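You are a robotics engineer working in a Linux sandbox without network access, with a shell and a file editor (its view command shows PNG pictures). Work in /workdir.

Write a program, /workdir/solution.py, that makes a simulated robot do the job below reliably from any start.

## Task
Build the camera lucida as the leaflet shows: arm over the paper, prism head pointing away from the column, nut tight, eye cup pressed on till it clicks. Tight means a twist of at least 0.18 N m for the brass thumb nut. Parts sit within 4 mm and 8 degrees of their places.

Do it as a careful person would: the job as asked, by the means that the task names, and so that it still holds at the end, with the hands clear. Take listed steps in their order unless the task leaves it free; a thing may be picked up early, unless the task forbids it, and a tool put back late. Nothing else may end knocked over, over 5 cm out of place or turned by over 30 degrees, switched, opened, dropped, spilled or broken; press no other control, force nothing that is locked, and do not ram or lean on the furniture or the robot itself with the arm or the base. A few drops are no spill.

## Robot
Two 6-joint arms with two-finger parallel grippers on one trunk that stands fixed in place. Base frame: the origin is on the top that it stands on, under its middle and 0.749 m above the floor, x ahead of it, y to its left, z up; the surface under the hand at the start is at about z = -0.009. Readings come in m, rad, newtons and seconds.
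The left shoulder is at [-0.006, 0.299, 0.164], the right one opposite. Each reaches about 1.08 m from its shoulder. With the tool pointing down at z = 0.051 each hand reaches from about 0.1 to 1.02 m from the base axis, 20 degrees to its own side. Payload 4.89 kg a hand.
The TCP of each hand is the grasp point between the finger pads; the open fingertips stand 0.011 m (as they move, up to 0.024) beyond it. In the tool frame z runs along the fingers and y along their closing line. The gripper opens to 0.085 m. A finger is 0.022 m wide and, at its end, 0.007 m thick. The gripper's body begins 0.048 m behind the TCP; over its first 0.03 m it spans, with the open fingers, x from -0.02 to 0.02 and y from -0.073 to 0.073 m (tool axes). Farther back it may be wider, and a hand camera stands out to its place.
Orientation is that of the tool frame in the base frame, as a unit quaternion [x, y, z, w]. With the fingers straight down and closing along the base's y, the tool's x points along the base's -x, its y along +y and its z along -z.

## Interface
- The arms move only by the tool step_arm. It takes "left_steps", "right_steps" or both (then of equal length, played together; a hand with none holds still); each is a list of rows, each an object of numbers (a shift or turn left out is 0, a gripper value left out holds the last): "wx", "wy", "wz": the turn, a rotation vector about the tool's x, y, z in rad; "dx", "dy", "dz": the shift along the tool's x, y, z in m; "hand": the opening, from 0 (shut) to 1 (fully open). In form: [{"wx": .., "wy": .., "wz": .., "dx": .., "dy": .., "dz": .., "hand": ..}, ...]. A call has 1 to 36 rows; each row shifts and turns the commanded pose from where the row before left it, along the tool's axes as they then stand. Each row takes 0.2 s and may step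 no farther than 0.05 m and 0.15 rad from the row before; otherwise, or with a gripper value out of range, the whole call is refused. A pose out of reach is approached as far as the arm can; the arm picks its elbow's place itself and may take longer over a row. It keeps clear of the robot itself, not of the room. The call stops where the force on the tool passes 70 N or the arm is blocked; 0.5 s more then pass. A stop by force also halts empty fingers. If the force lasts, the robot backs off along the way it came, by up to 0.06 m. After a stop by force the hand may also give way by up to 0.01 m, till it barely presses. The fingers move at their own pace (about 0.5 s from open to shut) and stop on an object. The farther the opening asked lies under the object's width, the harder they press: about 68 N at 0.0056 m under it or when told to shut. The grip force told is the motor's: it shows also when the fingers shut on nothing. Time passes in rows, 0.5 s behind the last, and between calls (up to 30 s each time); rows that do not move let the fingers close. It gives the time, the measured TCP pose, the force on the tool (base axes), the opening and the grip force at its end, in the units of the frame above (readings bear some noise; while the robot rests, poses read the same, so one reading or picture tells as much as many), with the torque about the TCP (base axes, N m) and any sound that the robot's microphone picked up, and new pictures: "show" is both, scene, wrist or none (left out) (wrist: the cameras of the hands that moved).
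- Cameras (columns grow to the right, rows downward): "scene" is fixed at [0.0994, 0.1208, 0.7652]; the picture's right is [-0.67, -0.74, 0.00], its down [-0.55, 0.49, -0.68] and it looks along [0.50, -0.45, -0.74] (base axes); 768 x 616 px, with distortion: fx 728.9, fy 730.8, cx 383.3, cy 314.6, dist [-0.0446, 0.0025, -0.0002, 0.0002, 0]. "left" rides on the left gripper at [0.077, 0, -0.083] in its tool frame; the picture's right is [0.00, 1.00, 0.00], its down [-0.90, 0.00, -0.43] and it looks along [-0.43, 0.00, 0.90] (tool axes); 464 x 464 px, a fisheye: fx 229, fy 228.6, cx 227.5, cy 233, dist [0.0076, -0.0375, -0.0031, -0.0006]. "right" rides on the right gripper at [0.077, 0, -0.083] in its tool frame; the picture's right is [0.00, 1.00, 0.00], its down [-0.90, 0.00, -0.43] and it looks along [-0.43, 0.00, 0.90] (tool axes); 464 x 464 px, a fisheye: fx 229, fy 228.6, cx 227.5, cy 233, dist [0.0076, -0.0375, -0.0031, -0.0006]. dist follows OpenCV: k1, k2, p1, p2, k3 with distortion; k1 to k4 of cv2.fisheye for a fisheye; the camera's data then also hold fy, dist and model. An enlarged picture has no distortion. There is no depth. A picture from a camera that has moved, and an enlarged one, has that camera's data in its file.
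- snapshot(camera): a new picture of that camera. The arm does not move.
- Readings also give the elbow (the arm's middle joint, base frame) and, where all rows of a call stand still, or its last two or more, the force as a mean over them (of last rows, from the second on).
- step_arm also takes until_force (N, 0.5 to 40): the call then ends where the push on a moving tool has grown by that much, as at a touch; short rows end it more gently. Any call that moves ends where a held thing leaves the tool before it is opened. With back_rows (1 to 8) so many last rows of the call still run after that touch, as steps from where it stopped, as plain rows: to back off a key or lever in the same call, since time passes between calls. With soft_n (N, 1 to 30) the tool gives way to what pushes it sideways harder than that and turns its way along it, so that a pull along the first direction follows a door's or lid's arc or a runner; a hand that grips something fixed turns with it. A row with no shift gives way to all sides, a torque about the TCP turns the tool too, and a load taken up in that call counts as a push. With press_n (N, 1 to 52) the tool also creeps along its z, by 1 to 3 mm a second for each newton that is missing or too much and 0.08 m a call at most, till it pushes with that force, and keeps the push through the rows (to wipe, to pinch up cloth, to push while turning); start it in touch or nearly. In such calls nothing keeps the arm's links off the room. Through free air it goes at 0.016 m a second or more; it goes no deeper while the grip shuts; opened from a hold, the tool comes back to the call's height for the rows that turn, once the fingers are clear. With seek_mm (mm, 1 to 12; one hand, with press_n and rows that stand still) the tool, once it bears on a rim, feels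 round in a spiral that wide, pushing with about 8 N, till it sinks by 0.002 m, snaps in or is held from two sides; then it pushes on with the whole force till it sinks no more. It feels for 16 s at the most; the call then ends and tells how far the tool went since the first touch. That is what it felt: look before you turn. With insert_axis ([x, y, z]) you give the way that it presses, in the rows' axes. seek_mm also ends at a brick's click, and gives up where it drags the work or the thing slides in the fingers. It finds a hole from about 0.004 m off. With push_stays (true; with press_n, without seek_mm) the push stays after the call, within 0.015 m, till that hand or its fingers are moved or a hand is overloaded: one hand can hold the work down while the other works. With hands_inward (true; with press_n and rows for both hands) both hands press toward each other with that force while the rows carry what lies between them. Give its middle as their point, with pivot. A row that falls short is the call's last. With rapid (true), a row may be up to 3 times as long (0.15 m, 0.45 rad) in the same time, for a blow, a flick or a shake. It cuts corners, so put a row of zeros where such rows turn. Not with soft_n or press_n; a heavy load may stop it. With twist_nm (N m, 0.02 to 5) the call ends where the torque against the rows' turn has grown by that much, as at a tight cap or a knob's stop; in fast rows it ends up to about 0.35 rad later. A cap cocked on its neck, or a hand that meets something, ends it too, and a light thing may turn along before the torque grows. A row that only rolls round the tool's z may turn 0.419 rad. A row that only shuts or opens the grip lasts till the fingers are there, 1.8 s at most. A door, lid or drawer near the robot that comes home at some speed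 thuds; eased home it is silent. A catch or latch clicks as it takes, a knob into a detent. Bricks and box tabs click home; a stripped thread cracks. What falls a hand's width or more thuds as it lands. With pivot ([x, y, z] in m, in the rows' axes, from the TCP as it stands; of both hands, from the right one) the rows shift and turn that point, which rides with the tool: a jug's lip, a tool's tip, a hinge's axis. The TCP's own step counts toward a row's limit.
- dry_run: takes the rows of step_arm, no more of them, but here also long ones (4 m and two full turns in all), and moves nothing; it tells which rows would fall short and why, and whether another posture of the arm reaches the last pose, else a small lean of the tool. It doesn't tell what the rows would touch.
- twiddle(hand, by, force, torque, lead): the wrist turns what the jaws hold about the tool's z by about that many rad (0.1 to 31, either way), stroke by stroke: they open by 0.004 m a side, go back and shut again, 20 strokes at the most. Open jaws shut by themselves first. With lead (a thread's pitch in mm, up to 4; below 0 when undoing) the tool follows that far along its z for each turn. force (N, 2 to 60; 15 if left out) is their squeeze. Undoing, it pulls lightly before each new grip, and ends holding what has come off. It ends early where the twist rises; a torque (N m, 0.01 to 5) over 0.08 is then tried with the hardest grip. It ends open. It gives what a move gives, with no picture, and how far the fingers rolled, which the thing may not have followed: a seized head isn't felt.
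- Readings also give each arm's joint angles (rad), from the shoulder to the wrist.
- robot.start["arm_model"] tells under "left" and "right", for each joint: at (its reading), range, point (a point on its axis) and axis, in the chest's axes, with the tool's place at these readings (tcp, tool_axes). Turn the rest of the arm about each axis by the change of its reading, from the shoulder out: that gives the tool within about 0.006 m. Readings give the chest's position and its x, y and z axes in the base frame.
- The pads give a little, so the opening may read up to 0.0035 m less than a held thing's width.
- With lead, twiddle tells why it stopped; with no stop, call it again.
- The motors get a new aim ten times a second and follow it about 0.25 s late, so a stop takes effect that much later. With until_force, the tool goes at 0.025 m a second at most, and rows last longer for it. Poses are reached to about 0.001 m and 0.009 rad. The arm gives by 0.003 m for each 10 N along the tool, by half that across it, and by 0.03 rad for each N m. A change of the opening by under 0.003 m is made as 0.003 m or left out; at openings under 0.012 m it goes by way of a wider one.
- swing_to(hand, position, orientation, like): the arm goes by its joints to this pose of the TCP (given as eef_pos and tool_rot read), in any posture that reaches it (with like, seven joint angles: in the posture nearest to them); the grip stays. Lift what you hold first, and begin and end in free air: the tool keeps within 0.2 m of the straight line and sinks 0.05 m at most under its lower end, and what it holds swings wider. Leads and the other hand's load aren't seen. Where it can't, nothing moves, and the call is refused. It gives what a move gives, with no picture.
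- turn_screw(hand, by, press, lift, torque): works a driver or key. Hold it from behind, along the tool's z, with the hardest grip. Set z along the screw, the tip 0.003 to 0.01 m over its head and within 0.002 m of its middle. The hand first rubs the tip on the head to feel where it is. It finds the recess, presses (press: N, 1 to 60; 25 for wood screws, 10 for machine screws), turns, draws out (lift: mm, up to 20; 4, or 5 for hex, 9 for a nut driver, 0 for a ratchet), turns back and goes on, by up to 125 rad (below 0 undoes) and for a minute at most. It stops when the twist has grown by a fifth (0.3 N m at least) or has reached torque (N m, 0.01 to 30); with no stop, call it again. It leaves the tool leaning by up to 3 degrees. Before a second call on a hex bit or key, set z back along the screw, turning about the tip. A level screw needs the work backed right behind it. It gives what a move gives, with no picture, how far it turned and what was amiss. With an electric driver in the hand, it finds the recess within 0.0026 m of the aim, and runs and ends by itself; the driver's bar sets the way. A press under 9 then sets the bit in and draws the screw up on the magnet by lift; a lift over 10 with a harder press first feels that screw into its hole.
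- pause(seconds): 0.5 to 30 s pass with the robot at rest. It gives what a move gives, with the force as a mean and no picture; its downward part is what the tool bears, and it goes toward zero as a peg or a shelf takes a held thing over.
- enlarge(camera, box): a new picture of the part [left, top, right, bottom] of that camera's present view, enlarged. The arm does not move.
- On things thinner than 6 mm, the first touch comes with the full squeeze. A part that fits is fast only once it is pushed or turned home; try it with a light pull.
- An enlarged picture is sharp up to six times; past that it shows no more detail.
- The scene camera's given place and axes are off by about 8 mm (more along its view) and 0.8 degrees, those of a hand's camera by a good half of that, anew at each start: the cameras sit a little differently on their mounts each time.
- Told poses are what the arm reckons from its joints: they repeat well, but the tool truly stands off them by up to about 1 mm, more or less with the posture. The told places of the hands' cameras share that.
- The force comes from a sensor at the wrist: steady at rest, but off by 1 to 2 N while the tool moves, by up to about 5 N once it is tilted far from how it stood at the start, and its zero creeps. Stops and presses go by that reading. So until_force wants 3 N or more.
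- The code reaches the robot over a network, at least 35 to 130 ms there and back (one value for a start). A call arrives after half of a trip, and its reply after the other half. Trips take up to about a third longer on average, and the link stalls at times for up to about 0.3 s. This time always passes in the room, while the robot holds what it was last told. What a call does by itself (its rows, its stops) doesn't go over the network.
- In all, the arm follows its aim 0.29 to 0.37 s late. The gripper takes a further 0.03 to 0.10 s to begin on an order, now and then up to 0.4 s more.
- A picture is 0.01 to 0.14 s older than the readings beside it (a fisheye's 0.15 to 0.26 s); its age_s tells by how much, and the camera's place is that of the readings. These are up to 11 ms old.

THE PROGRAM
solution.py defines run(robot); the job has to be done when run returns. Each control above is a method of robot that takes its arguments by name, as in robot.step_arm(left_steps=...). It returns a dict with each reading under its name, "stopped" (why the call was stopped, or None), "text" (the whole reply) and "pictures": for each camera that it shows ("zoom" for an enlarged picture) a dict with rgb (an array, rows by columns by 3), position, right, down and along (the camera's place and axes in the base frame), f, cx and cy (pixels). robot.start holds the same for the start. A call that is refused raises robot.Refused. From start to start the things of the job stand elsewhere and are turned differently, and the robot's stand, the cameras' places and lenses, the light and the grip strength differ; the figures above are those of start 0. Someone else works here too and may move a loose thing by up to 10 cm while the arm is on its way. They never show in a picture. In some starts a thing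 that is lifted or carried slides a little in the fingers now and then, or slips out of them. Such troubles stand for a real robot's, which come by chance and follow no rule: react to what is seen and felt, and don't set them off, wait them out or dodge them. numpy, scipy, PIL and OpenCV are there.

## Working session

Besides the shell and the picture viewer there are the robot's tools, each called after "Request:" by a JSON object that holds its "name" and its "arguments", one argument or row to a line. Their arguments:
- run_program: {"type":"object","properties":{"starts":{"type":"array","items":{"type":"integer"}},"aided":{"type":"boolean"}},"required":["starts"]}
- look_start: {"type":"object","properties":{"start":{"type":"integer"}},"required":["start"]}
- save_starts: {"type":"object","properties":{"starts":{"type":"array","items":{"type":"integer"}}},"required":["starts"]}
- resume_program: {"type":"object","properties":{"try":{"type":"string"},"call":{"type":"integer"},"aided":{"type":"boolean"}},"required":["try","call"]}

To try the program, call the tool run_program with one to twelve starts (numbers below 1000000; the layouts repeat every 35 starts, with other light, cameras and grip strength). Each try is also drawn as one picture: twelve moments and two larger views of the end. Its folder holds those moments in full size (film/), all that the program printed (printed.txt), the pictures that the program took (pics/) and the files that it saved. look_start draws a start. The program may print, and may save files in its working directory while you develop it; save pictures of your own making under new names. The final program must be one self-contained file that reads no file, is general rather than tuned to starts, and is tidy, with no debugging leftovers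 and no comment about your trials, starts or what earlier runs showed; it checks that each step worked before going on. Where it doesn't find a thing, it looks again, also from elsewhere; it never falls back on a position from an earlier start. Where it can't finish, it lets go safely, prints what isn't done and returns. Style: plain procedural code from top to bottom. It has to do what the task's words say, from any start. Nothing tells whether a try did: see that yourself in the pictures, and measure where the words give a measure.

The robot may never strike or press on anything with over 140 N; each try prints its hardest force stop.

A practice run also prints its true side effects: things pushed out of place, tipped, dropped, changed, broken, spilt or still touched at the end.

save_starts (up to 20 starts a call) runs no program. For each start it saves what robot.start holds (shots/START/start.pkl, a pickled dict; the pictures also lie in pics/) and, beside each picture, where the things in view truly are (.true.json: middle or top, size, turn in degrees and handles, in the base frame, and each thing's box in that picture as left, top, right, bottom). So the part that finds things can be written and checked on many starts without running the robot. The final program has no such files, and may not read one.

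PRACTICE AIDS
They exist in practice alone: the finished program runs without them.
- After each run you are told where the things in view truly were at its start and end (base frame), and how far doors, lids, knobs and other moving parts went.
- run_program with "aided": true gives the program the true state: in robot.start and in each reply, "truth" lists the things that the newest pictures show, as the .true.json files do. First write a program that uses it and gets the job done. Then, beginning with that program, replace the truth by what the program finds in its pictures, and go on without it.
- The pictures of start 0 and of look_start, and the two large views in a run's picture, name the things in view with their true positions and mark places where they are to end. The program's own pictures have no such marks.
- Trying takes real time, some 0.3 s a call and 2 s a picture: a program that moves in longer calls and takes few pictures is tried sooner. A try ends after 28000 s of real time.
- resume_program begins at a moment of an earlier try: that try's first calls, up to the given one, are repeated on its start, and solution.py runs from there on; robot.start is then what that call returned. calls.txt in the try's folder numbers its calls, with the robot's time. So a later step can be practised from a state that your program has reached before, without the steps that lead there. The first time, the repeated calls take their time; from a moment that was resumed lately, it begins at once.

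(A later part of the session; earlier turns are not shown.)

```bash
cd /workdir && wc -l src/*.py && cat src/e_work.py
```

```text
  243 src/a_geometry.py
  353 src/b_vision.py
  174 src/c_motion.py
  171 src/d_find.py
  358 src/e_work.py
 1299 total
# ---------------------------------------------------------------- picking and placing

# The grips on each part: the point between the pads, the turn that brings y onto the closing
# line, the width there, and the tilts about that line in degrees (0 comes from the part's top).
ALL_ROUND = range(-165, 181, 15)
GRIPS = {
    "column": [((0, 0, 103), (0, 0, 0), 24, (0, 15, 30)), ((0, 0, 64), (0, 0, 0), 14.1, (45, 60, 75, 90))],
    "arm": [((34, 0, 7.5), (0, 0, 0), 26, ALL_ROUND), ((30, 0, 7.5), (np.pi / 2, 0, 0), 15, ALL_ROUND)],
    "nut": [((0, 0, 10), (0, 0, 0), 26, range(0, 181, 15))],
    "head": [((-2, 0, 13.5), (0, 0, 0), 30, ALL_ROUND), ((0, 0, 13.5), (0, 0, np.pi / 2), 44, ALL_ROUND)],
    "cup": [((0, 0, 9), (0, 0, 0), 26, range(0, 181, 15))],
}
IN_HAND = (3, 0.3, 3, 0.004, 0.08, 0.01)
GAP = 14                         # how much wider than a part the fingers open
LIFT = 45
TWIST, TIGHT = 0.27, 0.21        # N m aimed at and accepted, both with a margin over the 0.18 asked
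TRIES = 10


def grips(kind, goal_up):
    """Yields the width and the tool poses, in the part's frame, of each grip that suits both the
    part's present rest and one with goal_up pointing up; the fingertips stay off the ground in both."""
    ups = np.array([state["poses"][kind][2, :3], goal_up])
    for point, turn, width, tilts in GRIPS[kind]:
        heights = ups @ sized(point) + [underside(kind, up) for up in ups]
        tools = []
        for way, tilt, flip in product(alike(kind, frame()), np.radians(tilts), (0, np.pi)):
            tool = way @ frame(sized(point), turn) @ frame(turn=(0, tilt, 0)) @ DOWN @ spin(flip)
            x, y, z = (ups @ tool[:3, :3]).T
            room = (heights - 2 - 11 * abs(x) - (width / 2 + GAP) * abs(y)) / np.maximum(-z, 0.1)
            new = not any(np.allclose(tool[:3, :3], other[:3, :3]) for other in tools)
            if (abs(y) < (0.4, 0.75)).all() and z.max() < 0.1 and room.min() > -6 and new:
                tools.append(tool @ along_z(min(6.5, *room) - fingertip(sized(width))))
        yield sized(width), tools


def free_spots(kind):
    """Roomy spots on the table, among the places where the kit lay."""
    spots = np.mean(list(combinations_with_replacement(state["places"], 3)), 1)
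    spots[:, 2] = state["table"]
    merit = np.minimum(room_round(spots, [kind]), 110) - norm(spots[:, :2] - lookout(0)[:2, 3], axis=1) / 5
    return spots[np.argsort(-merit)[:3]]


def options(kind):
    """Yields where a part may go next, best first: (equal poses, depth to slide in, greatest lean)."""
    yield alike(kind, seat_of(kind)), sized(STEPS[kind][2]), 1.65 if kind == "column" else 0.6
    for up, free in product(RESTS[kind], free_spots(kind)):
        yield turned(kind, resting(kind, up, free), np.radians(range(0, 360, 30))), 0, 1.3


def goal_for(robot, kind, hold, width, option):
    """The best of an option's poses to which a part can be brought with this hold, or None."""
    goals, depth, most = option
    tools = [goal @ inv(hold) for goal in goals if lean_of(goal @ inv(hold) @ DOWN) < most]
    return next((tool @ hold for tool in workable(robot, tools, width + GAP, (0, 0, depth + 22), [kind], -1)), None)


def plan(robot, kind):
    """Chooses a grip with which a part can be brought to its seat, or else to a handier rest."""
    pose = state["poses"][kind]
    for option in options(kind):
        goal = option[0][0]
        for width, tools in grips(kind, goal[2, :3]):
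            tools = [pose @ tool for tool in tools if lean_of(goal @ tool @ DOWN) < option[2]]
            for tool in workable(robot, tools, width + GAP, (0, 0, LIFT), [kind], 0.5):
                if goal_for(robot, kind, inv(tool) @ pose, width, option) is not None:
                    log("plan", kind, "depth", option[1], "width", width, "tool", tool, "roll", posture(tool)[0])
                    return tool, width
    raise Failed("there is no way to grip it")


def see_hold(robot):
    """Measures how the held part sits in the fingers; tells whether it was seen there."""
    kind = state["held"]
    view = close_look(robot, corners(kind, state["tool"] @ state["hold"]), 20)
    tool, fits = view["tool"], []
    for x, z, tilt in product((0, -4, 4), (0, 4, 8), (0, -0.15, 0.15)):
        fits.append(fit(kind, tool @ frame((x, 0, z), (0, tilt, 0)) @ state["hold"], [view], IN_HAND, axes=tool))
        if fits[0][1] > 0.8:
            break
    pose, quality = best_of(fits)
    log("hold", kind, quality, fits[0][1], "opening", state["opening"], state["reply"]["right_grip_force"], "change", inv(tool) @ pose @ inv(state["hold"]), shot=([view], kind, pose))
    if quality > 0.5:
        state["hold"] = inv(tool) @ pose
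    return quality > 0.5


def check_hold(robot):
    if not see_hold(robot):
        raise Failed("it is not in the fingers as it should be")


def feel(robot, goal, force):
    """Goes slowly to the goal; tells whether a touch stopped it."""
    return bool(play(robot, through([goal], 4.5) + [goal, goal], until_force=force))


def approach(robot, kind, tool, opening):
    """Brings the fingers down to a part, if it is still in its place."""
    pose = state["poses"][kind]
    set_opening(robot, opening)
    travel(robot, raised(tool, max(LIFT, corners(kind, pose)[:, 2].max() - tool[2, 3] + 35)))
    view = close_look(robot, corners(kind, pose), 20)
    seen, quality = fit(kind, pose, [view], (3, 3, 0.5, 0.01, 0.01, 0.05))
    log("still there", kind, quality, seen[:3, 3] - pose[:3, 3], shot=([view], kind, seen))
    if quality < 0.45 or norm(middle(kind, seen) - middle(kind, pose)) > 3:
        raise Failed("it has been moved")
    if feel(robot, tool, 10):
        raise Failed("the fingers met something on their way to it")


def pick(robot, kind):
    tool, width = plan(robot, kind)
    approach(robot, kind, tool, width + GAP)
    set_opening(robot, width - (2.5 if kind == "cup" else 7))
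    state.update(held=kind, hold=inv(state["tool"]) @ state["poses"][kind], clicked=False)
    check_hold(robot)
    move(robot, [raised(tool, LIFT)])
    check_hold(robot)


def check_board(robot, goal):
    """Makes sure that the board still stands where it was measured."""
    board = state["poses"]["board"]
    view = close_look(robot, corners("board", board))
    seen, quality = fit("board", board, [view], ON_TABLE)
    shift = (seen @ inv(board) @ goal - goal)[:2, 3]
    log("board check", quality, shift, shot=([view], "board", seen))
    if quality < 0.45 or norm(shift) > 1.5:
        raise Failed("the board has moved")


def put_down(robot, goal, depth):
    """Brings the held part down on its goal and lets go once it has gone in, or rests there."""
    def gap():
        return (state["tool"] @ state["hold"] - goal)[2, 3]

    kind = state["held"]
    axis = goal[:3, 2] if depth else np.array(UP)
    enough = depth - 4 if depth and kind in FASTENED else 3 if depth else 12
    travel(robot, frame((depth + 22) * axis) @ goal @ inv(state["hold"]))
    check_hold(robot)
    if depth:
        check_board(robot, goal)
    if clearance(goal @ inv(state["hold"]), state["opening"] + GAP, [kind, STEPS[kind][0]]) < -4:
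        raise Failed("it has slid in the fingers")
    move(robot, [frame((depth + 7) * axis) @ goal @ inv(state["hold"])])
    check_hold(robot)
    tool = frame((goal - state["tool"] @ state["hold"])[:3, 3]) @ state["tool"]
    play(robot, [frame(h * axis) @ tool for h in np.arange(depth + 6, -6, -2)], until_force=5)
    log("down", gap(), inv(goal) @ state["tool"] @ state["hold"], state["reply"]["right_contact_force"])
    for help_ in ({}, {"seek_mm": 3}):
        if depth and gap() > enough:
            play(robot, [state["tool"]] * 10, press_n=10, insert_axis=(-axis @ tool[:3, :3]).tolist(), **help_)
            log("seek", help_, gap(), inv(goal) @ state["tool"] @ state["hold"], state["reply"])
    if gap() > enough:
        raise Failed("it did not go all the way down")
    state["poses"][kind] = raised(seat_of(kind), gap()) if depth else goal
    let_go(robot)


def let_go(robot):
    """Stops pushing, opens the fingers and draws them away."""
    if norm(state["reply"]["right_contact_force"]) > 7:
        play(robot, through([eased((0.12, 0.12, 0.27))], 4))
    state["held"] = None
    set_opening(robot, state["opening"] + GAP)
    move(robot, [raised(state["tool"], 30) @ along_z(-30)], 20)
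    set_opening(robot, 85)


def put_away(robot):
    """Lowers the held part on a free spot till it touches, however it sits in the fingers."""
    kind = state["held"]
    for free in free_spots(kind):
        rests = turned(kind, set_on(kind, state["tool"] @ state["hold"], free), np.radians(range(0, 360, 30)))
        goal = goal_for(robot, kind, state["hold"], state["opening"], (rests, 0, np.pi))
        if goal is not None:
            travel(robot, raised(goal, 30) @ inv(state["hold"]))
            feel(robot, raised(state["tool"], -40), 5)
            state["poses"][kind] = goal
            return let_go(robot)
    raise Failed("there is nowhere to put it")


def carry(robot, kind):
    """Takes the held part to the best place that its hold allows."""
    for option in options(kind):
        goal = goal_for(robot, kind, state["hold"], state["opening"], option)
        if goal is not None:
            return put_down(robot, goal, option[1])
    return put_away(robot)


def seated(kind, proud=3):
    """Tells whether a part is on its seat, standing no higher than so much above it."""
    off = inv(seat_of(kind)) @ state["poses"][kind]
    angle = lean_of(off) if SYMMETRY[kind] > 4 else norm(turn_of(off))
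    log("seated?", kind, off)
    return norm(off[:2, 3]) < 3 and -4 < off[2, 3] < proud and angle < 0.12


def from_the_top(robot, kind, opening, height):
    """Brings the fingertips straight down to this height on a part."""
    over = frame(state["poses"][kind][:3, 3] + (0, 0, sized(height) + fingertip(opening))) @ DOWN
    for tool in workable(robot, alike(kind, over), opening, (0, 0, LIFT), STEPS):
        return approach(robot, kind, tool, opening)
    raise Failed("it is out of reach")


def twist_home(robot, push):
    """Turns the nut on in small steps while the twist grows; gives the greatest twist felt.

    The push keeps the board from turning along.
    """
    over = frame((*state["tool"][:2, 3], seat_of("nut")[2, 3] + 7 + fingertip(25))) @ DOWN
    move(robot, [over @ spin(-0.5 - posture(over)[0])], 10)
    zero = state["reply"]["right_wrist_torque"][2]
    set_opening(robot, 10)
    twists = []
    while len(twists) < 14 and max(twists, default=0) < TWIST:
        play(robot, [state["tool"] @ spin(angle) for angle in (0.02, 0.04, 0.06, 0.06, 0.06, 0.06)], press_n=push)
        if state["tool"][2, 3] < over[2, 3] - 4:
            break
        twists.append(state["reply"]["right_wrist_torque"][2] - zero)
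        if len(twists) > 5 and max(twists[-4:]) < max(twists[:-4]) + 0.02:
            break
    log("twist", push, twists, "sunk", over[2, 3] - state["tool"][2, 3], state["reply"]["right_grip_force"])
    let_go(robot)
    return max(twists, default=0)


def tighten(robot):
    """Runs the nut down till it bears, then twists it tight."""
    for push in (14, 22, 6):
        from_the_top(robot, "nut", 40, 5.5)
        for _ in range(6):
            note(robot.twiddle(hand="right", by=25, force=20, torque=0.08, lead=1.0))
            log("twiddle", state["reply"]["stopped"], state["reply"].get("fingers rolled"), inv(seat_of("nut")) @ state["tool"])
            if state["reply"]["stopped"]:
                break
        twist = twist_home(robot, push)
        state["poses"]["nut"] = seat_of("nut")
        locate(robot, "nut")
        if twist > TIGHT and seated("nut"):
            return print(f"The nut took {twist:.2f} N m.")
    raise Failed("it did not get tight")


def press(robot):
    """Presses on the cup's rim with the fingertips, harder and harder, till it clicks."""
    if not state["clicked"]:
        from_the_top(robot, "cup", 13, 20)
        for force in (5, 10, 20, 30, 40, 48, 52, 52):
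            play(robot, [eased((0.1, 0.1, 0))] * 8, press_n=force)
            log("press", force, state["reply"]["right_contact_force"], state["reply"].get("heard"), state["opening"], inv(seat_of("cup")) @ state["tool"])
            if state["clicked"]:
                break
        let_go(robot)
        locate(robot, "cup")
    if not (state["clicked"] and seated("cup")):
        raise Failed("it did not click home")


FASTENED = {"nut": tighten, "cup": press}


# ---------------------------------------------------------------- the job

def mount(robot, kind):
    """Brings a part to its seat, by way of other rests where it lies badly, and fastens it."""
    for _ in range(5):
        if not state["held"]:
            locate(robot, kind)
            if seated(kind, STEPS[kind][2] - 3.5 if kind in FASTENED else 3):
                break
            pick(robot, kind)
        carry(robot, kind)
    else:
        raise Failed("it did not go into place")
    if kind in FASTENED:
        mark("fasten " + kind)
        FASTENED[kind](robot)


def back_off(robot):
    """Gets the hand clear after a mishap, and rid of a load that sits in it in an unknown way."""
    note(robot.pause(seconds=0.5))
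    move(robot, [raised(state["tool"], np.clip(state["table"] + CRUISE - state["tool"][2, 3], 0, 60))], 20)
    if not state["held"]:
        set_opening(robot, 85)
    elif not see_hold(robot):
        put_away(robot)


def get_ready(robot):
    """Finds the leaflets and the kit, and calibrates the camera."""
    views, missing = survey(robot, ["board", "holder"], 3)
    if "board" in missing:
        raise Failed("the board was not found")
    state["leaflets"] = find_leaflets(views)
    calibrate(robot)
    survey(robot, ["holder", "arm", "nut", "head", "cup"])
    state["places"] = [middle(*item) for item in state["poses"].items()]
    state["far end"] = np.max(state["places"], 0)[0]


def add_part(robot, kind, again):
    """One step of the leaflet. Pictures taken before it help to find the part if it is lost."""
    if not again:
        state["before"], _ = survey(robot, [], 3)
    elif state["held"]:
        find_work(robot)
    mount(robot, kind)
    state["built"].append(kind)


def build(robot):
    """Takes the steps in their order, and tries each again when it fails."""
    for step in ["getting ready", *STEPS]:
        mark(step)
        for attempt in range(TRIES):
            try:
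                if attempt:
                    back_off(robot)
                if step in STEPS:
                    add_part(robot, step, attempt)
                else:
                    get_ready(robot)
                break
            except (Failed, robot.Refused) as trouble:
                print(f"{step}: {trouble}")
                log("FAILED", step, str(trouble), state["tool"])
                mark("failed")
        else:
            return


def run(robot):
    shoulder = np.add(robot.start["chest position"], robot.start["arm_model"]["right"]["point"][0])
    state.clear()
    state.update({"poses": {}, "leaflets": [], "built": [], "before": [], "held": None, "clicked": False,
                  "mount": np.eye(4), "scale": USUAL_SCALE, "table": -5.0, "calibrated": False,
                  "lens": robot.start["pictures"]["right"], "base": 1000 * shoulder, "far end": np.inf})
    note(robot.start)
    try:
        park_left_arm(robot)
        move(robot, [raised(state["tool"], max(350 - state["tool"][2, 3], 0)), raised(lookout(0), 70)])
        build(robot)
        back_off(robot)
        if state["held"]:
            put_away(robot)
        travel(robot, lookout(0))
    except (Failed, robot.Refused) as trouble:
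        print(trouble)
    undone = [kind for kind in STEPS if kind not in state["built"]]
    print("Not done: " + ", ".join(undone) if undone else "The camera lucida is built.")
```

```bash
cd /workdir && cat src/a_geometry.py src/c_motion.py
```

```text
"""Builds the camera lucida with the right arm: column, arm, nut, prism head, eye cup.

Parts are found by fitting their edges to the hand camera's pictures, on the table, in the
fingers and again once in place. Lengths are in mm and poses are 4x4 matrices in the base frame.
"""
from itertools import chain, combinations_with_replacement, islice, product

import cv2
import numpy as np
from numpy.linalg import inv, norm
from scipy.spatial.transform import Rotation

# What is known so far: the newest reading, the tool's pose, the parts' poses and so on.
state = {}


class Failed(Exception):
    """A step did not work."""


# ---------------------------------------------------------------- poses

def frame(shift=(0, 0, 0), turn=(0, 0, 0)):
    pose = np.eye(4)
    pose[:3, :3] = cv2.Rodrigues(np.array(turn, float))[0]
    pose[:3, 3] = shift
    return pose


def spin(angle):
    return frame(turn=(0, 0, angle))


def along_z(distance):
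    return frame((0, 0, distance))


def raised(pose, height):
    return along_z(height) @ pose


def apply(pose, points):
    return np.asarray(points, float) @ pose[:3, :3].T + pose[:3, 3]


def turn_of(pose):
    return Rotation.from_matrix(pose[:3, :3]).as_rotvec()


def yaw_of(pose):
    return np.arctan2(pose[1, 0], pose[0, 0])


def lean_of(pose):
    return np.arccos(np.clip(pose[2, 2], -1, 1))


DOWN = frame(turn=(0, np.pi, 0))                                            # fingers down
CAMERA = frame((76.4, 0, -83.25), (0, -0.4448, 0)) @ spin(np.pi / 2)        # told place on the tool


# ---------------------------------------------------------------- shapes
# A shape has edge samples (point, stretch of edge), convex solids (half spaces), which hide what is
# behind them, upright drums, whose outline depends on the view, and boxes (low, high corner).

def line(a, b):
    a, b = np.array(a, float), np.array(b, float)
    steps = np.linspace(0.1, 0.9, int(np.clip(norm(b - a) / 1.6, 2, 22)))[:, None]
    return np.hstack([a + steps * (b - a), np.tile((b - a) / len(steps), (len(steps), 1))])


def oblong(x0, x1, y, z):
    corners = [(x0, -y, z), (x1, -y, z), (x1, y, z), (x0, y, z)]
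    return {"edges": [line(corners[i - 1], corners[i]) for i in range(4)]}


def ring(r, z, x=0):
    a = np.linspace(0, 2 * np.pi, int(np.clip(6 * r, 16, 48)), endpoint=False)
    u, v = r * np.cos(a), r * np.sin(a)
    return {"edges": [np.stack([x + u, v, z + 0 * a, -v * a[1], u * a[1], 0 * a], 1)]}


def block(x0, x1, y, z0, z1, sides=True):
    edges = oblong(x0, x1, y, z1)["edges"]
    if sides:
        edges += oblong(x0, x1, y, z0)["edges"]
        edges += [line((u, v, z0), (u, v, z1)) for u in (x0, x1) for v in (-y, y)]
    solid = np.c_[np.vstack([np.eye(3), -np.eye(3)]), [x1, y, z1, -x0, y, -z0]]
    return {"edges": edges, "solids": [solid], "boxes": [[(x0, -y, z0), (x1, y, z1)]]}


def drum(r0, r1, z0, z1, x=0):
    a = np.linspace(0, 2 * np.pi, 24, endpoint=False)
    flare = (r1 - r0) / (z1 - z0)
    wall = np.stack([np.cos(a), np.sin(a), 0 * a - flare, 0.99 * r0 + x * np.cos(a) - flare * z0], 1)
    return {"solids": [np.vstack([wall, (0, 0, 1, z1), (0, 0, -1, -z0)])],
            "drums": [(r0, r1, z0, z1, x)], "boxes": [[(x - r1, -r1, z0), (x + r1, r1, z1)]]}


def shape(*pieces):
    whole = {key: [item for piece in pieces for item in piece.get(key, [])]
             for key in ("edges", "solids", "drums", "boxes")}
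    whole["boxes"] = np.array(whole["boxes"], float)
    return whole


# The kit's proportions; its size is measured. Each part's z is up as built and its x points
# from the column to the paper.
SHAPES = {
    "board": shape(block(-26.6, 203.2, 79.9, 0, 20.3, False), oblong(44, 193.2, 70.25, 21.9),
                   block(-16, 16, 32, 20.3, 24, False), block(-15.9, 15.9, 15.9, 24, 55.4, False),
                   oblong(-7.3, 7.3, 7.3, 55.4)),
    "holder": shape(block(-35.2, 35.2, 35.2, 0, 26.4, False)),
    "column": shape(block(-7.03, 7.03, 7.03, 1.5, 107.7), block(-11.87, 11.87, 11.87, 107.7, 111.5),
                    block(-5.02, 5.02, 5.02, 111.5, 124.7), drum(3, 3, 126, 141), ring(2.03, 142)),
    "arm": shape(block(-13.7, 92.9, 12.8, 0.1, 14.7), oblong(-5.45, 5.45, 5.45, 14.7), oblong(-5.45, 5.45, 5.45, 0.1),
                 block(73.15, 83.2, 5.02, 14.9, 26.8), block(75.3, 81.05, 2.85, 26.8, 29, False)),
    "nut": shape(drum(8.2, 8.2, 0, 5.9), drum(13.05, 13.05, 5.9, 15), drum(12.1, 12.1, 15, 16.1),
                 ring(8.2, 0), ring(13.05, 5.9), ring(12.1, 16.1), ring(3.33, 16.1)),
    "head": shape(block(-21.8, 21.8, 14.8, 0.1, 27.1), oblong(-15.3, -4.7, 5.3, 0), oblong(6.4, 19.6, 9, 0),
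                  drum(6, 6, 27.1, 33.6, 10), drum(6, 4.72, 33.6, 35, 10),
                  ring(6, 33.6, 10), ring(4.72, 35, 10), ring(3.1, 35, 10)),
    "cup": shape(drum(11.5, 11.5, 0, 11.8), drum(11.5, 13.1, 11.8, 17),
                 ring(11.5, 0), ring(13.1, 17), ring(11.2, 17)),
}

# The leaflet's steps: each part, what it goes on, where its origin then is on that, and how far
# it slides in.
STEPS = {
    "column": ("board", (0, 0, 22), 34),
    "arm": ("column", (0, 0, 111.6), 30.5),
    "nut": ("column", (0, 0, 126.6), 15.5),
    "head": ("arm", (88.2, 0, 15), 14),
    "cup": ("head", (10, 0, 28), 7),
}
# In how many ways round a part looks the same.
SYMMETRY = {"board": 1, "holder": 4, "column": 4, "arm": 1, "nut": 16, "head": 1, "cup": 16}
# The directions in a part that point up when it rests, or is about to tip upright; the handiest first.
UP = (0, 0, 1)
RESTS = {
    "board": [UP],
    "holder": [UP],
    "column": [(1, 0, 0.047)],
    "arm": [UP, (0, 1, 1), (0, -1, 1), (1, 0, 0), (-1, 0, 0), (0, 1, 0), (0, -1, 0), (0.16, 0, -1)],
    "nut": [UP, (1, 0, 0), (1, 0, 0.82), (1e-6, 0, -1)],
    "head": [UP, (1, 0, 0), (-1, 0, 0), (0, 1, 0), (0, -1, 0), (0.29, 0, -1)],
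    "cup": [UP, (1, 0, 0.09), (1e-6, 0, -1)],
}
USUAL_SCALE = 0.96


def sized(lengths):
    return state["scale"] * np.asarray(lengths, float)


def bounds(kind):
    boxes = SHAPES[kind]["boxes"]
    return sized([boxes[:, 0].min(0), boxes[:, 1].max(0)])


def corners(kind, pose):
    return apply(pose, np.stack(np.meshgrid(*bounds(kind).T), -1).reshape(-1, 3))


def middle(kind, pose):
    return apply(pose, bounds(kind).mean(0))


def underside(kind, up):
    """How far a part reaches below its origin when this direction in it points up."""
    return -sized(SHAPES[kind]["boxes"] * up).min(1).sum(1).min()


def set_on(kind, pose, spot):
    """The pose shifted till the part rests on the spot."""
    return frame(spot - np.r_[middle(kind, pose)[:2], pose[2, 3] - underside(kind, pose[2, :3])]) @ pose


def resting(kind, up, spot):
    """The pose of a part that rests on a spot with this direction in it pointing up."""
    axis = np.cross(up, UP)
    return set_on(kind, frame(turn=axis / (norm(axis) + 1e-12) * np.arccos(up[2] / norm(up))), spot)


def turned(kind, pose, angles):
    """The pose turned about the upright through the part's middle, by each of the angles."""
    pivot = frame(middle(kind, pose))
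    return [pivot @ spin(angle) @ inv(pivot) @ pose for angle in angles]


def alike(kind, pose):
    """The poses in which a part looks as it does in this one."""
    return [pose @ spin(2 * np.pi * k / SYMMETRY[kind]) for k in range(SYMMETRY[kind])]


def seat_of(kind):
    base, origin, _ = STEPS[kind]
    return state["poses"][base] @ frame(sized(origin))


def box_distance(points, pose, box):
    beyond = abs(apply(inv(pose), points) - box.mean(0)) - np.ptp(box, axis=0) / 2
    return norm(np.maximum(beyond, 0), axis=1) + np.minimum(beyond.max(1), 0)


def room_round(points, skip):
    """How far points are from the leaflets and from all parts but the skipped ones."""
    things = [(pose, sized(box)) for kind, pose in state["poses"].items() if kind not in skip
              for box in SHAPES[kind]["boxes"]]
    distances = [box_distance(points, *thing) for thing in things + state["leaflets"]]
    return np.reshape(distances, (-1, len(points))).min(0, initial=1000)


def unhidden(points, eye, solids, margin):
    """Tells which points the eye sees past these solids, each grown by the margin."""
    seen = np.ones(len(points), bool)
    for solid in solids:
        outside = points @ solid[:, :3].T - solid[:, 3] - margin
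        rate = (eye - points) @ solid[:, :3].T + 1e-9
        crossing = -outside / rate
        seen &= (np.where(rate < 0, crossing, 0).max(1, initial=0)
                 >= np.where(rate > 0, crossing, 1).min(1, initial=1))
    return seen


def visible_edges(kind, pose, eye):
    """The edge samples of a lone part that face the eye, in the part's unscaled frame."""
    eye = apply(inv(pose), eye) / state["scale"]
    edges = list(SHAPES[kind]["edges"])
    for r0, r1, z0, z1, x in SHAPES[kind]["drums"]:
        bearing = np.arctan2(eye[1], eye[0] - x)
        spread = np.arccos(r1 / max(np.hypot(eye[1], eye[0] - x), r1))
        edges += [line((x + r0 * np.cos(a), r0 * np.sin(a), z0), (x + r1 * np.cos(a), r1 * np.sin(a), z1))
                  for a in (bearing - spread, bearing + spread) if spread > 0.5 and z1 - z0 > 2]
    edges = np.vstack(edges)
    return edges[unhidden(edges[:, :3], eye, SHAPES[kind]["solids"], -0.15)]


def fingertip(opening):
    """How far the fingertips stand beyond the TCP."""
    return np.sqrt(57 ** 2 - (opening / 2 - 6) ** 2) - 33


# ---------------------------------------------------------------- moving the right arm

ROLL_LIMIT = 2.85
NEAREST_WRIST = 200              # how near the wrist can come to the arm's first axis
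CRUISE = 280                     # a height of the TCP over the table that clears everything
ROW_KEYS = ("dx", "dy", "dz", "wx", "wy", "wz")


def note(reply):
    """Keeps a call's readings. A load that is gone is first sought at the nearer end of its way."""
    state["reply"] = reply
    state["tool"] = frame(1000 * np.array(reply["right_eef_pos"]),
                          Rotation.from_quat(reply["right_tool_rot"]).as_rotvec())
    state["opening"] = 1000 * reply["right_gripper_width"]
    if any(sound in str(reply.get("heard")) for sound in ("click", "snap")):
        state["clicked"] = True
    if state["held"] and ("left the tool" in str(reply["stopped"]) or reply["right_grip_force"] < 3):
        kind, last = state["held"], state["tool"] @ state["hold"]
        state["poses"][kind] = min(state["poses"][kind], seat_of(kind), key=lambda pose: norm((pose - last)[:3, 3]))
        state["held"] = None
        log("slip", reply)
        raise Failed("it slipped out of the fingers")
    return reply


def posture(tool):
    """The wrist's roll at a tool pose, and balls (x, y, z, radius) round the arm's links."""
    wrist = apply(tool, (0, 0, -242))
    x, y = wrist[:2] - state["base"][:2]
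    bearing = np.arctan2(y, x) - np.arcsin(134 / max(np.hypot(x, y), 134))
    side = np.array([-np.sin(bearing), np.cos(bearing), 0])
    link = np.cross(tool[:3, 2], side)
    link /= norm(link)
    balls = [(*(wrist - back * link - across * side), 60) for back, across in ((0, 0), (100, 0), (100, 65), (100, 130))]
    reach = np.subtract(balls[-1][:3], state["base"])
    along = (425 ** 2 - 392 ** 2) / (2 * norm(reach)) + norm(reach) / 2
    elbow = state["base"] + (along * reach + np.sqrt(max(425 ** 2 - along ** 2, 0)) * np.cross(reach, side)) / norm(reach)
    balls += [(*point, 48) for point in np.linspace(balls[-1][:3], elbow, 9)] + [(*(state["base"] + 145 * side), 68)]
    return np.arctan2(link @ tool[:3, 1], -link @ tool[:3, 0]), balls


def clearance(tool, opening, skip=()):
    """How far hand, arm and load are at a tool pose from everything known."""
    tip, half = fingertip(opening), opening / 2
    finger = [(-5.5, half + 5, tip - 6, 6.5), (5.5, half + 5, tip - 6, 6.5), (0, half + 9, tip - 24, 12),
              (0, half + 17, tip - 48, 18), (0, 40 + opening / 6, -62, 22)]
    hand = np.array([(x, side * y, z, r) for x, y, z, r in finger for side in (-1, 1)]
                    + [(0, 0, -88, 40), (0, 0, -130, 44), (0, 0, -180, 44), (77, 0, -95, 24)])
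    balls = np.vstack([np.c_[apply(tool, hand[:, :3]), hand[:, 3]], posture(tool)[1]])
    floor = state["table"] - 5 + 130 * (balls[:, 0] > state["far end"]) * (balls[:, 3] > 50)
    least = (balls[:, 2] - balls[:, 3] - floor)[8:].min()
    if state["held"] and state["held"] not in skip:
        ends = corners(state["held"], tool @ state["hold"])
        least = min(least, ends[:, 2].min() - state["table"])
        load = np.linspace(ends, ends.mean(0), 3, endpoint=False).reshape(-1, 3)
        balls = np.vstack([balls, np.c_[load, np.full(len(load), 2)]])
    return min(least, *(room_round(balls[:, :3], [state["held"], *skip]) - balls[:, 3]))


def glide(start, goal, stride, twist=0.12):
    """Poses from start to goal that ease in and out and roll the wrist the way that it can go."""
    roll_from, roll_to = posture(start)[0], posture(goal)[0]
    level = start @ spin(-roll_from)
    swing = turn_of(inv(level) @ goal @ spin(-roll_to))
    shift = goal[:3, 3] - start[:3, 3]
    angle = norm(swing + (0, 0, roll_to - roll_from))
    t = np.linspace(0, 1, 1 + int(np.ceil(1.5 * max(norm(shift) / stride, angle / twist, 0.1))))[1:]
    return [frame(k * shift) @ level @ frame(turn=k * swing) @ spin(roll_from + k * (roll_to - roll_from))
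            for k in t * t * (3 - 2 * t)]


def through(stops, stride, twist=0.12):
    return [pose for a, b in zip([state["tool"]] + stops, stops) for pose in glide(a, b, stride, twist)]


def rows_for(poses):
    steps = [inv(a) @ b for a, b in zip([state["tool"]] + poses, poses)]
    return [dict(zip(ROW_KEYS, np.r_[step[:3, 3] / 1000, turn_of(step)].tolist())) for step in steps]


def play(robot, poses, **options):
    """Moves through the poses, a row each; gives why it was stopped, if it was."""
    rows = rows_for(poses)
    for first in range(0, len(rows), 36):
        stopped = note(robot.step_arm(right_steps=rows[first:first + 36], **options))["stopped"]
        if stopped:
            return stopped
    return None


def move(robot, stops, stride=40):
    """Moves through free air and comes to rest. Short last rows make the arm arrive exactly."""
    goal = stops[-1]
    for way in (stops[:-1], []):
        poses = through(way + [raised(goal, 5)], 25 if state["held"] else stride)
        stopped = play(robot, poses + [raised(goal, 2.5), goal, goal, goal])
        if stopped:
            raise Failed(f"the arm was stopped ({stopped})")
        if norm(state["tool"][:3, 3] - goal[:3, 3]) < 4:
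            return
    raise Failed("the arm did not arrive")


def reachable(robot, stops):
    poses = through(stops, 100, 0.5)
    poses = poses[::-(len(poses) // 37 + 1)][::-1]
    return "would fall short" not in robot.dry_run(right_steps=rows_for(poses))["text"]


def route(goal):
    """The stops on the lowest way to the goal that keeps clear of everything."""
    start, opening = state["tool"], state["opening"]
    needed = min(clearance(start, opening) - 1, clearance(goal, opening) - 1, 18)
    for level in max(start[2, 3], goal[2, 3]) + np.arange(0, 400, 40):
        stops = [raised(end, level - end[2, 3]) for end in (start, goal) if level > end[2, 3] + 5] + [goal]
        if level > state["table"] + CRUISE + 90 or all(
                clearance(pose, opening) > needed for pose in through(stops, 15, 0.2)):
            break
    return stops


def travel(robot, goal):
    move(robot, route(goal))


def workable(robot, tools, opening, way_in=(0, 0, 0), skip=(), least=1):
    """Yields those of the tool poses that are clear and in reach, the straightest and roomiest first.

    way_in is the shift from each to where the hand comes from.
    """
    ranked = []
    for tool in tools:
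        roll, balls = posture(tool)
        if abs(roll) < ROLL_LIMIT and norm(balls[0][:2] - state["base"][:2]) > NEAREST_WRIST:
            room = min(clearance(frame(k * np.array(way_in)) @ tool, opening, skip) for k in (0, 0.5, 1))
            if room > least:
                ranked.append((8 * lean_of(tool @ DOWN) + abs(roll) + 30 / (min(room, 30) + 1), tool))
    for _, tool in sorted(ranked, key=lambda item: item[0])[:30]:
        if reachable(robot, route(frame(way_in) @ tool) + [tool]):
            yield tool


def eased(give):
    """The tool's pose, shifted along the force on it by so many mm for each newton on each axis."""
    return frame(np.multiply(state["reply"]["right_contact_force"], give)) @ state["tool"]


def set_opening(robot, opening):
    tool = state["tool"]
    note(robot.step_arm(right_steps=[{"hand": float(np.clip(opening / 85, 0, 1))}, {}, {}]))
    state["tool"] = tool


def close_look(robot, points, margin=10):
    """An enlarged picture of the space round these points."""
    lens = dict(state["lens"], told=state["tool"] @ CAMERA)
    size = lens["rgb"].shape[0]
    pixels = project(lens, points)
    half = int(np.clip(np.ptp(pixels, axis=0).max() / 2 + margin, 39, 125))
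    u, v = np.clip((pixels.min(0) + pixels.max(0)) / 2, half, size - half).astype(int).tolist()
    view = prepare(robot.enlarge(camera="right", box=[u - half, v - half, u + half, v + half])["pictures"]["zoom"])
    state["tool"] = view["tool"]
    return view


def park_left_arm(robot):
    """Takes the left hand back in front of its own shoulder, out of the right arm's way."""
    start = robot.start
    shift = np.add(start["arm_model"]["left"]["point"][0], (0.4, 0, 0.35)) - start["left_eef_pos"]
    count = int(norm(shift) / 0.04) + 1
    step = Rotation.from_quat(start["left_tool_rot"]).inv().apply(shift) / count
    robot.step_arm(left_steps=[dict(zip(ROW_KEYS, step.tolist()))] * count)
```

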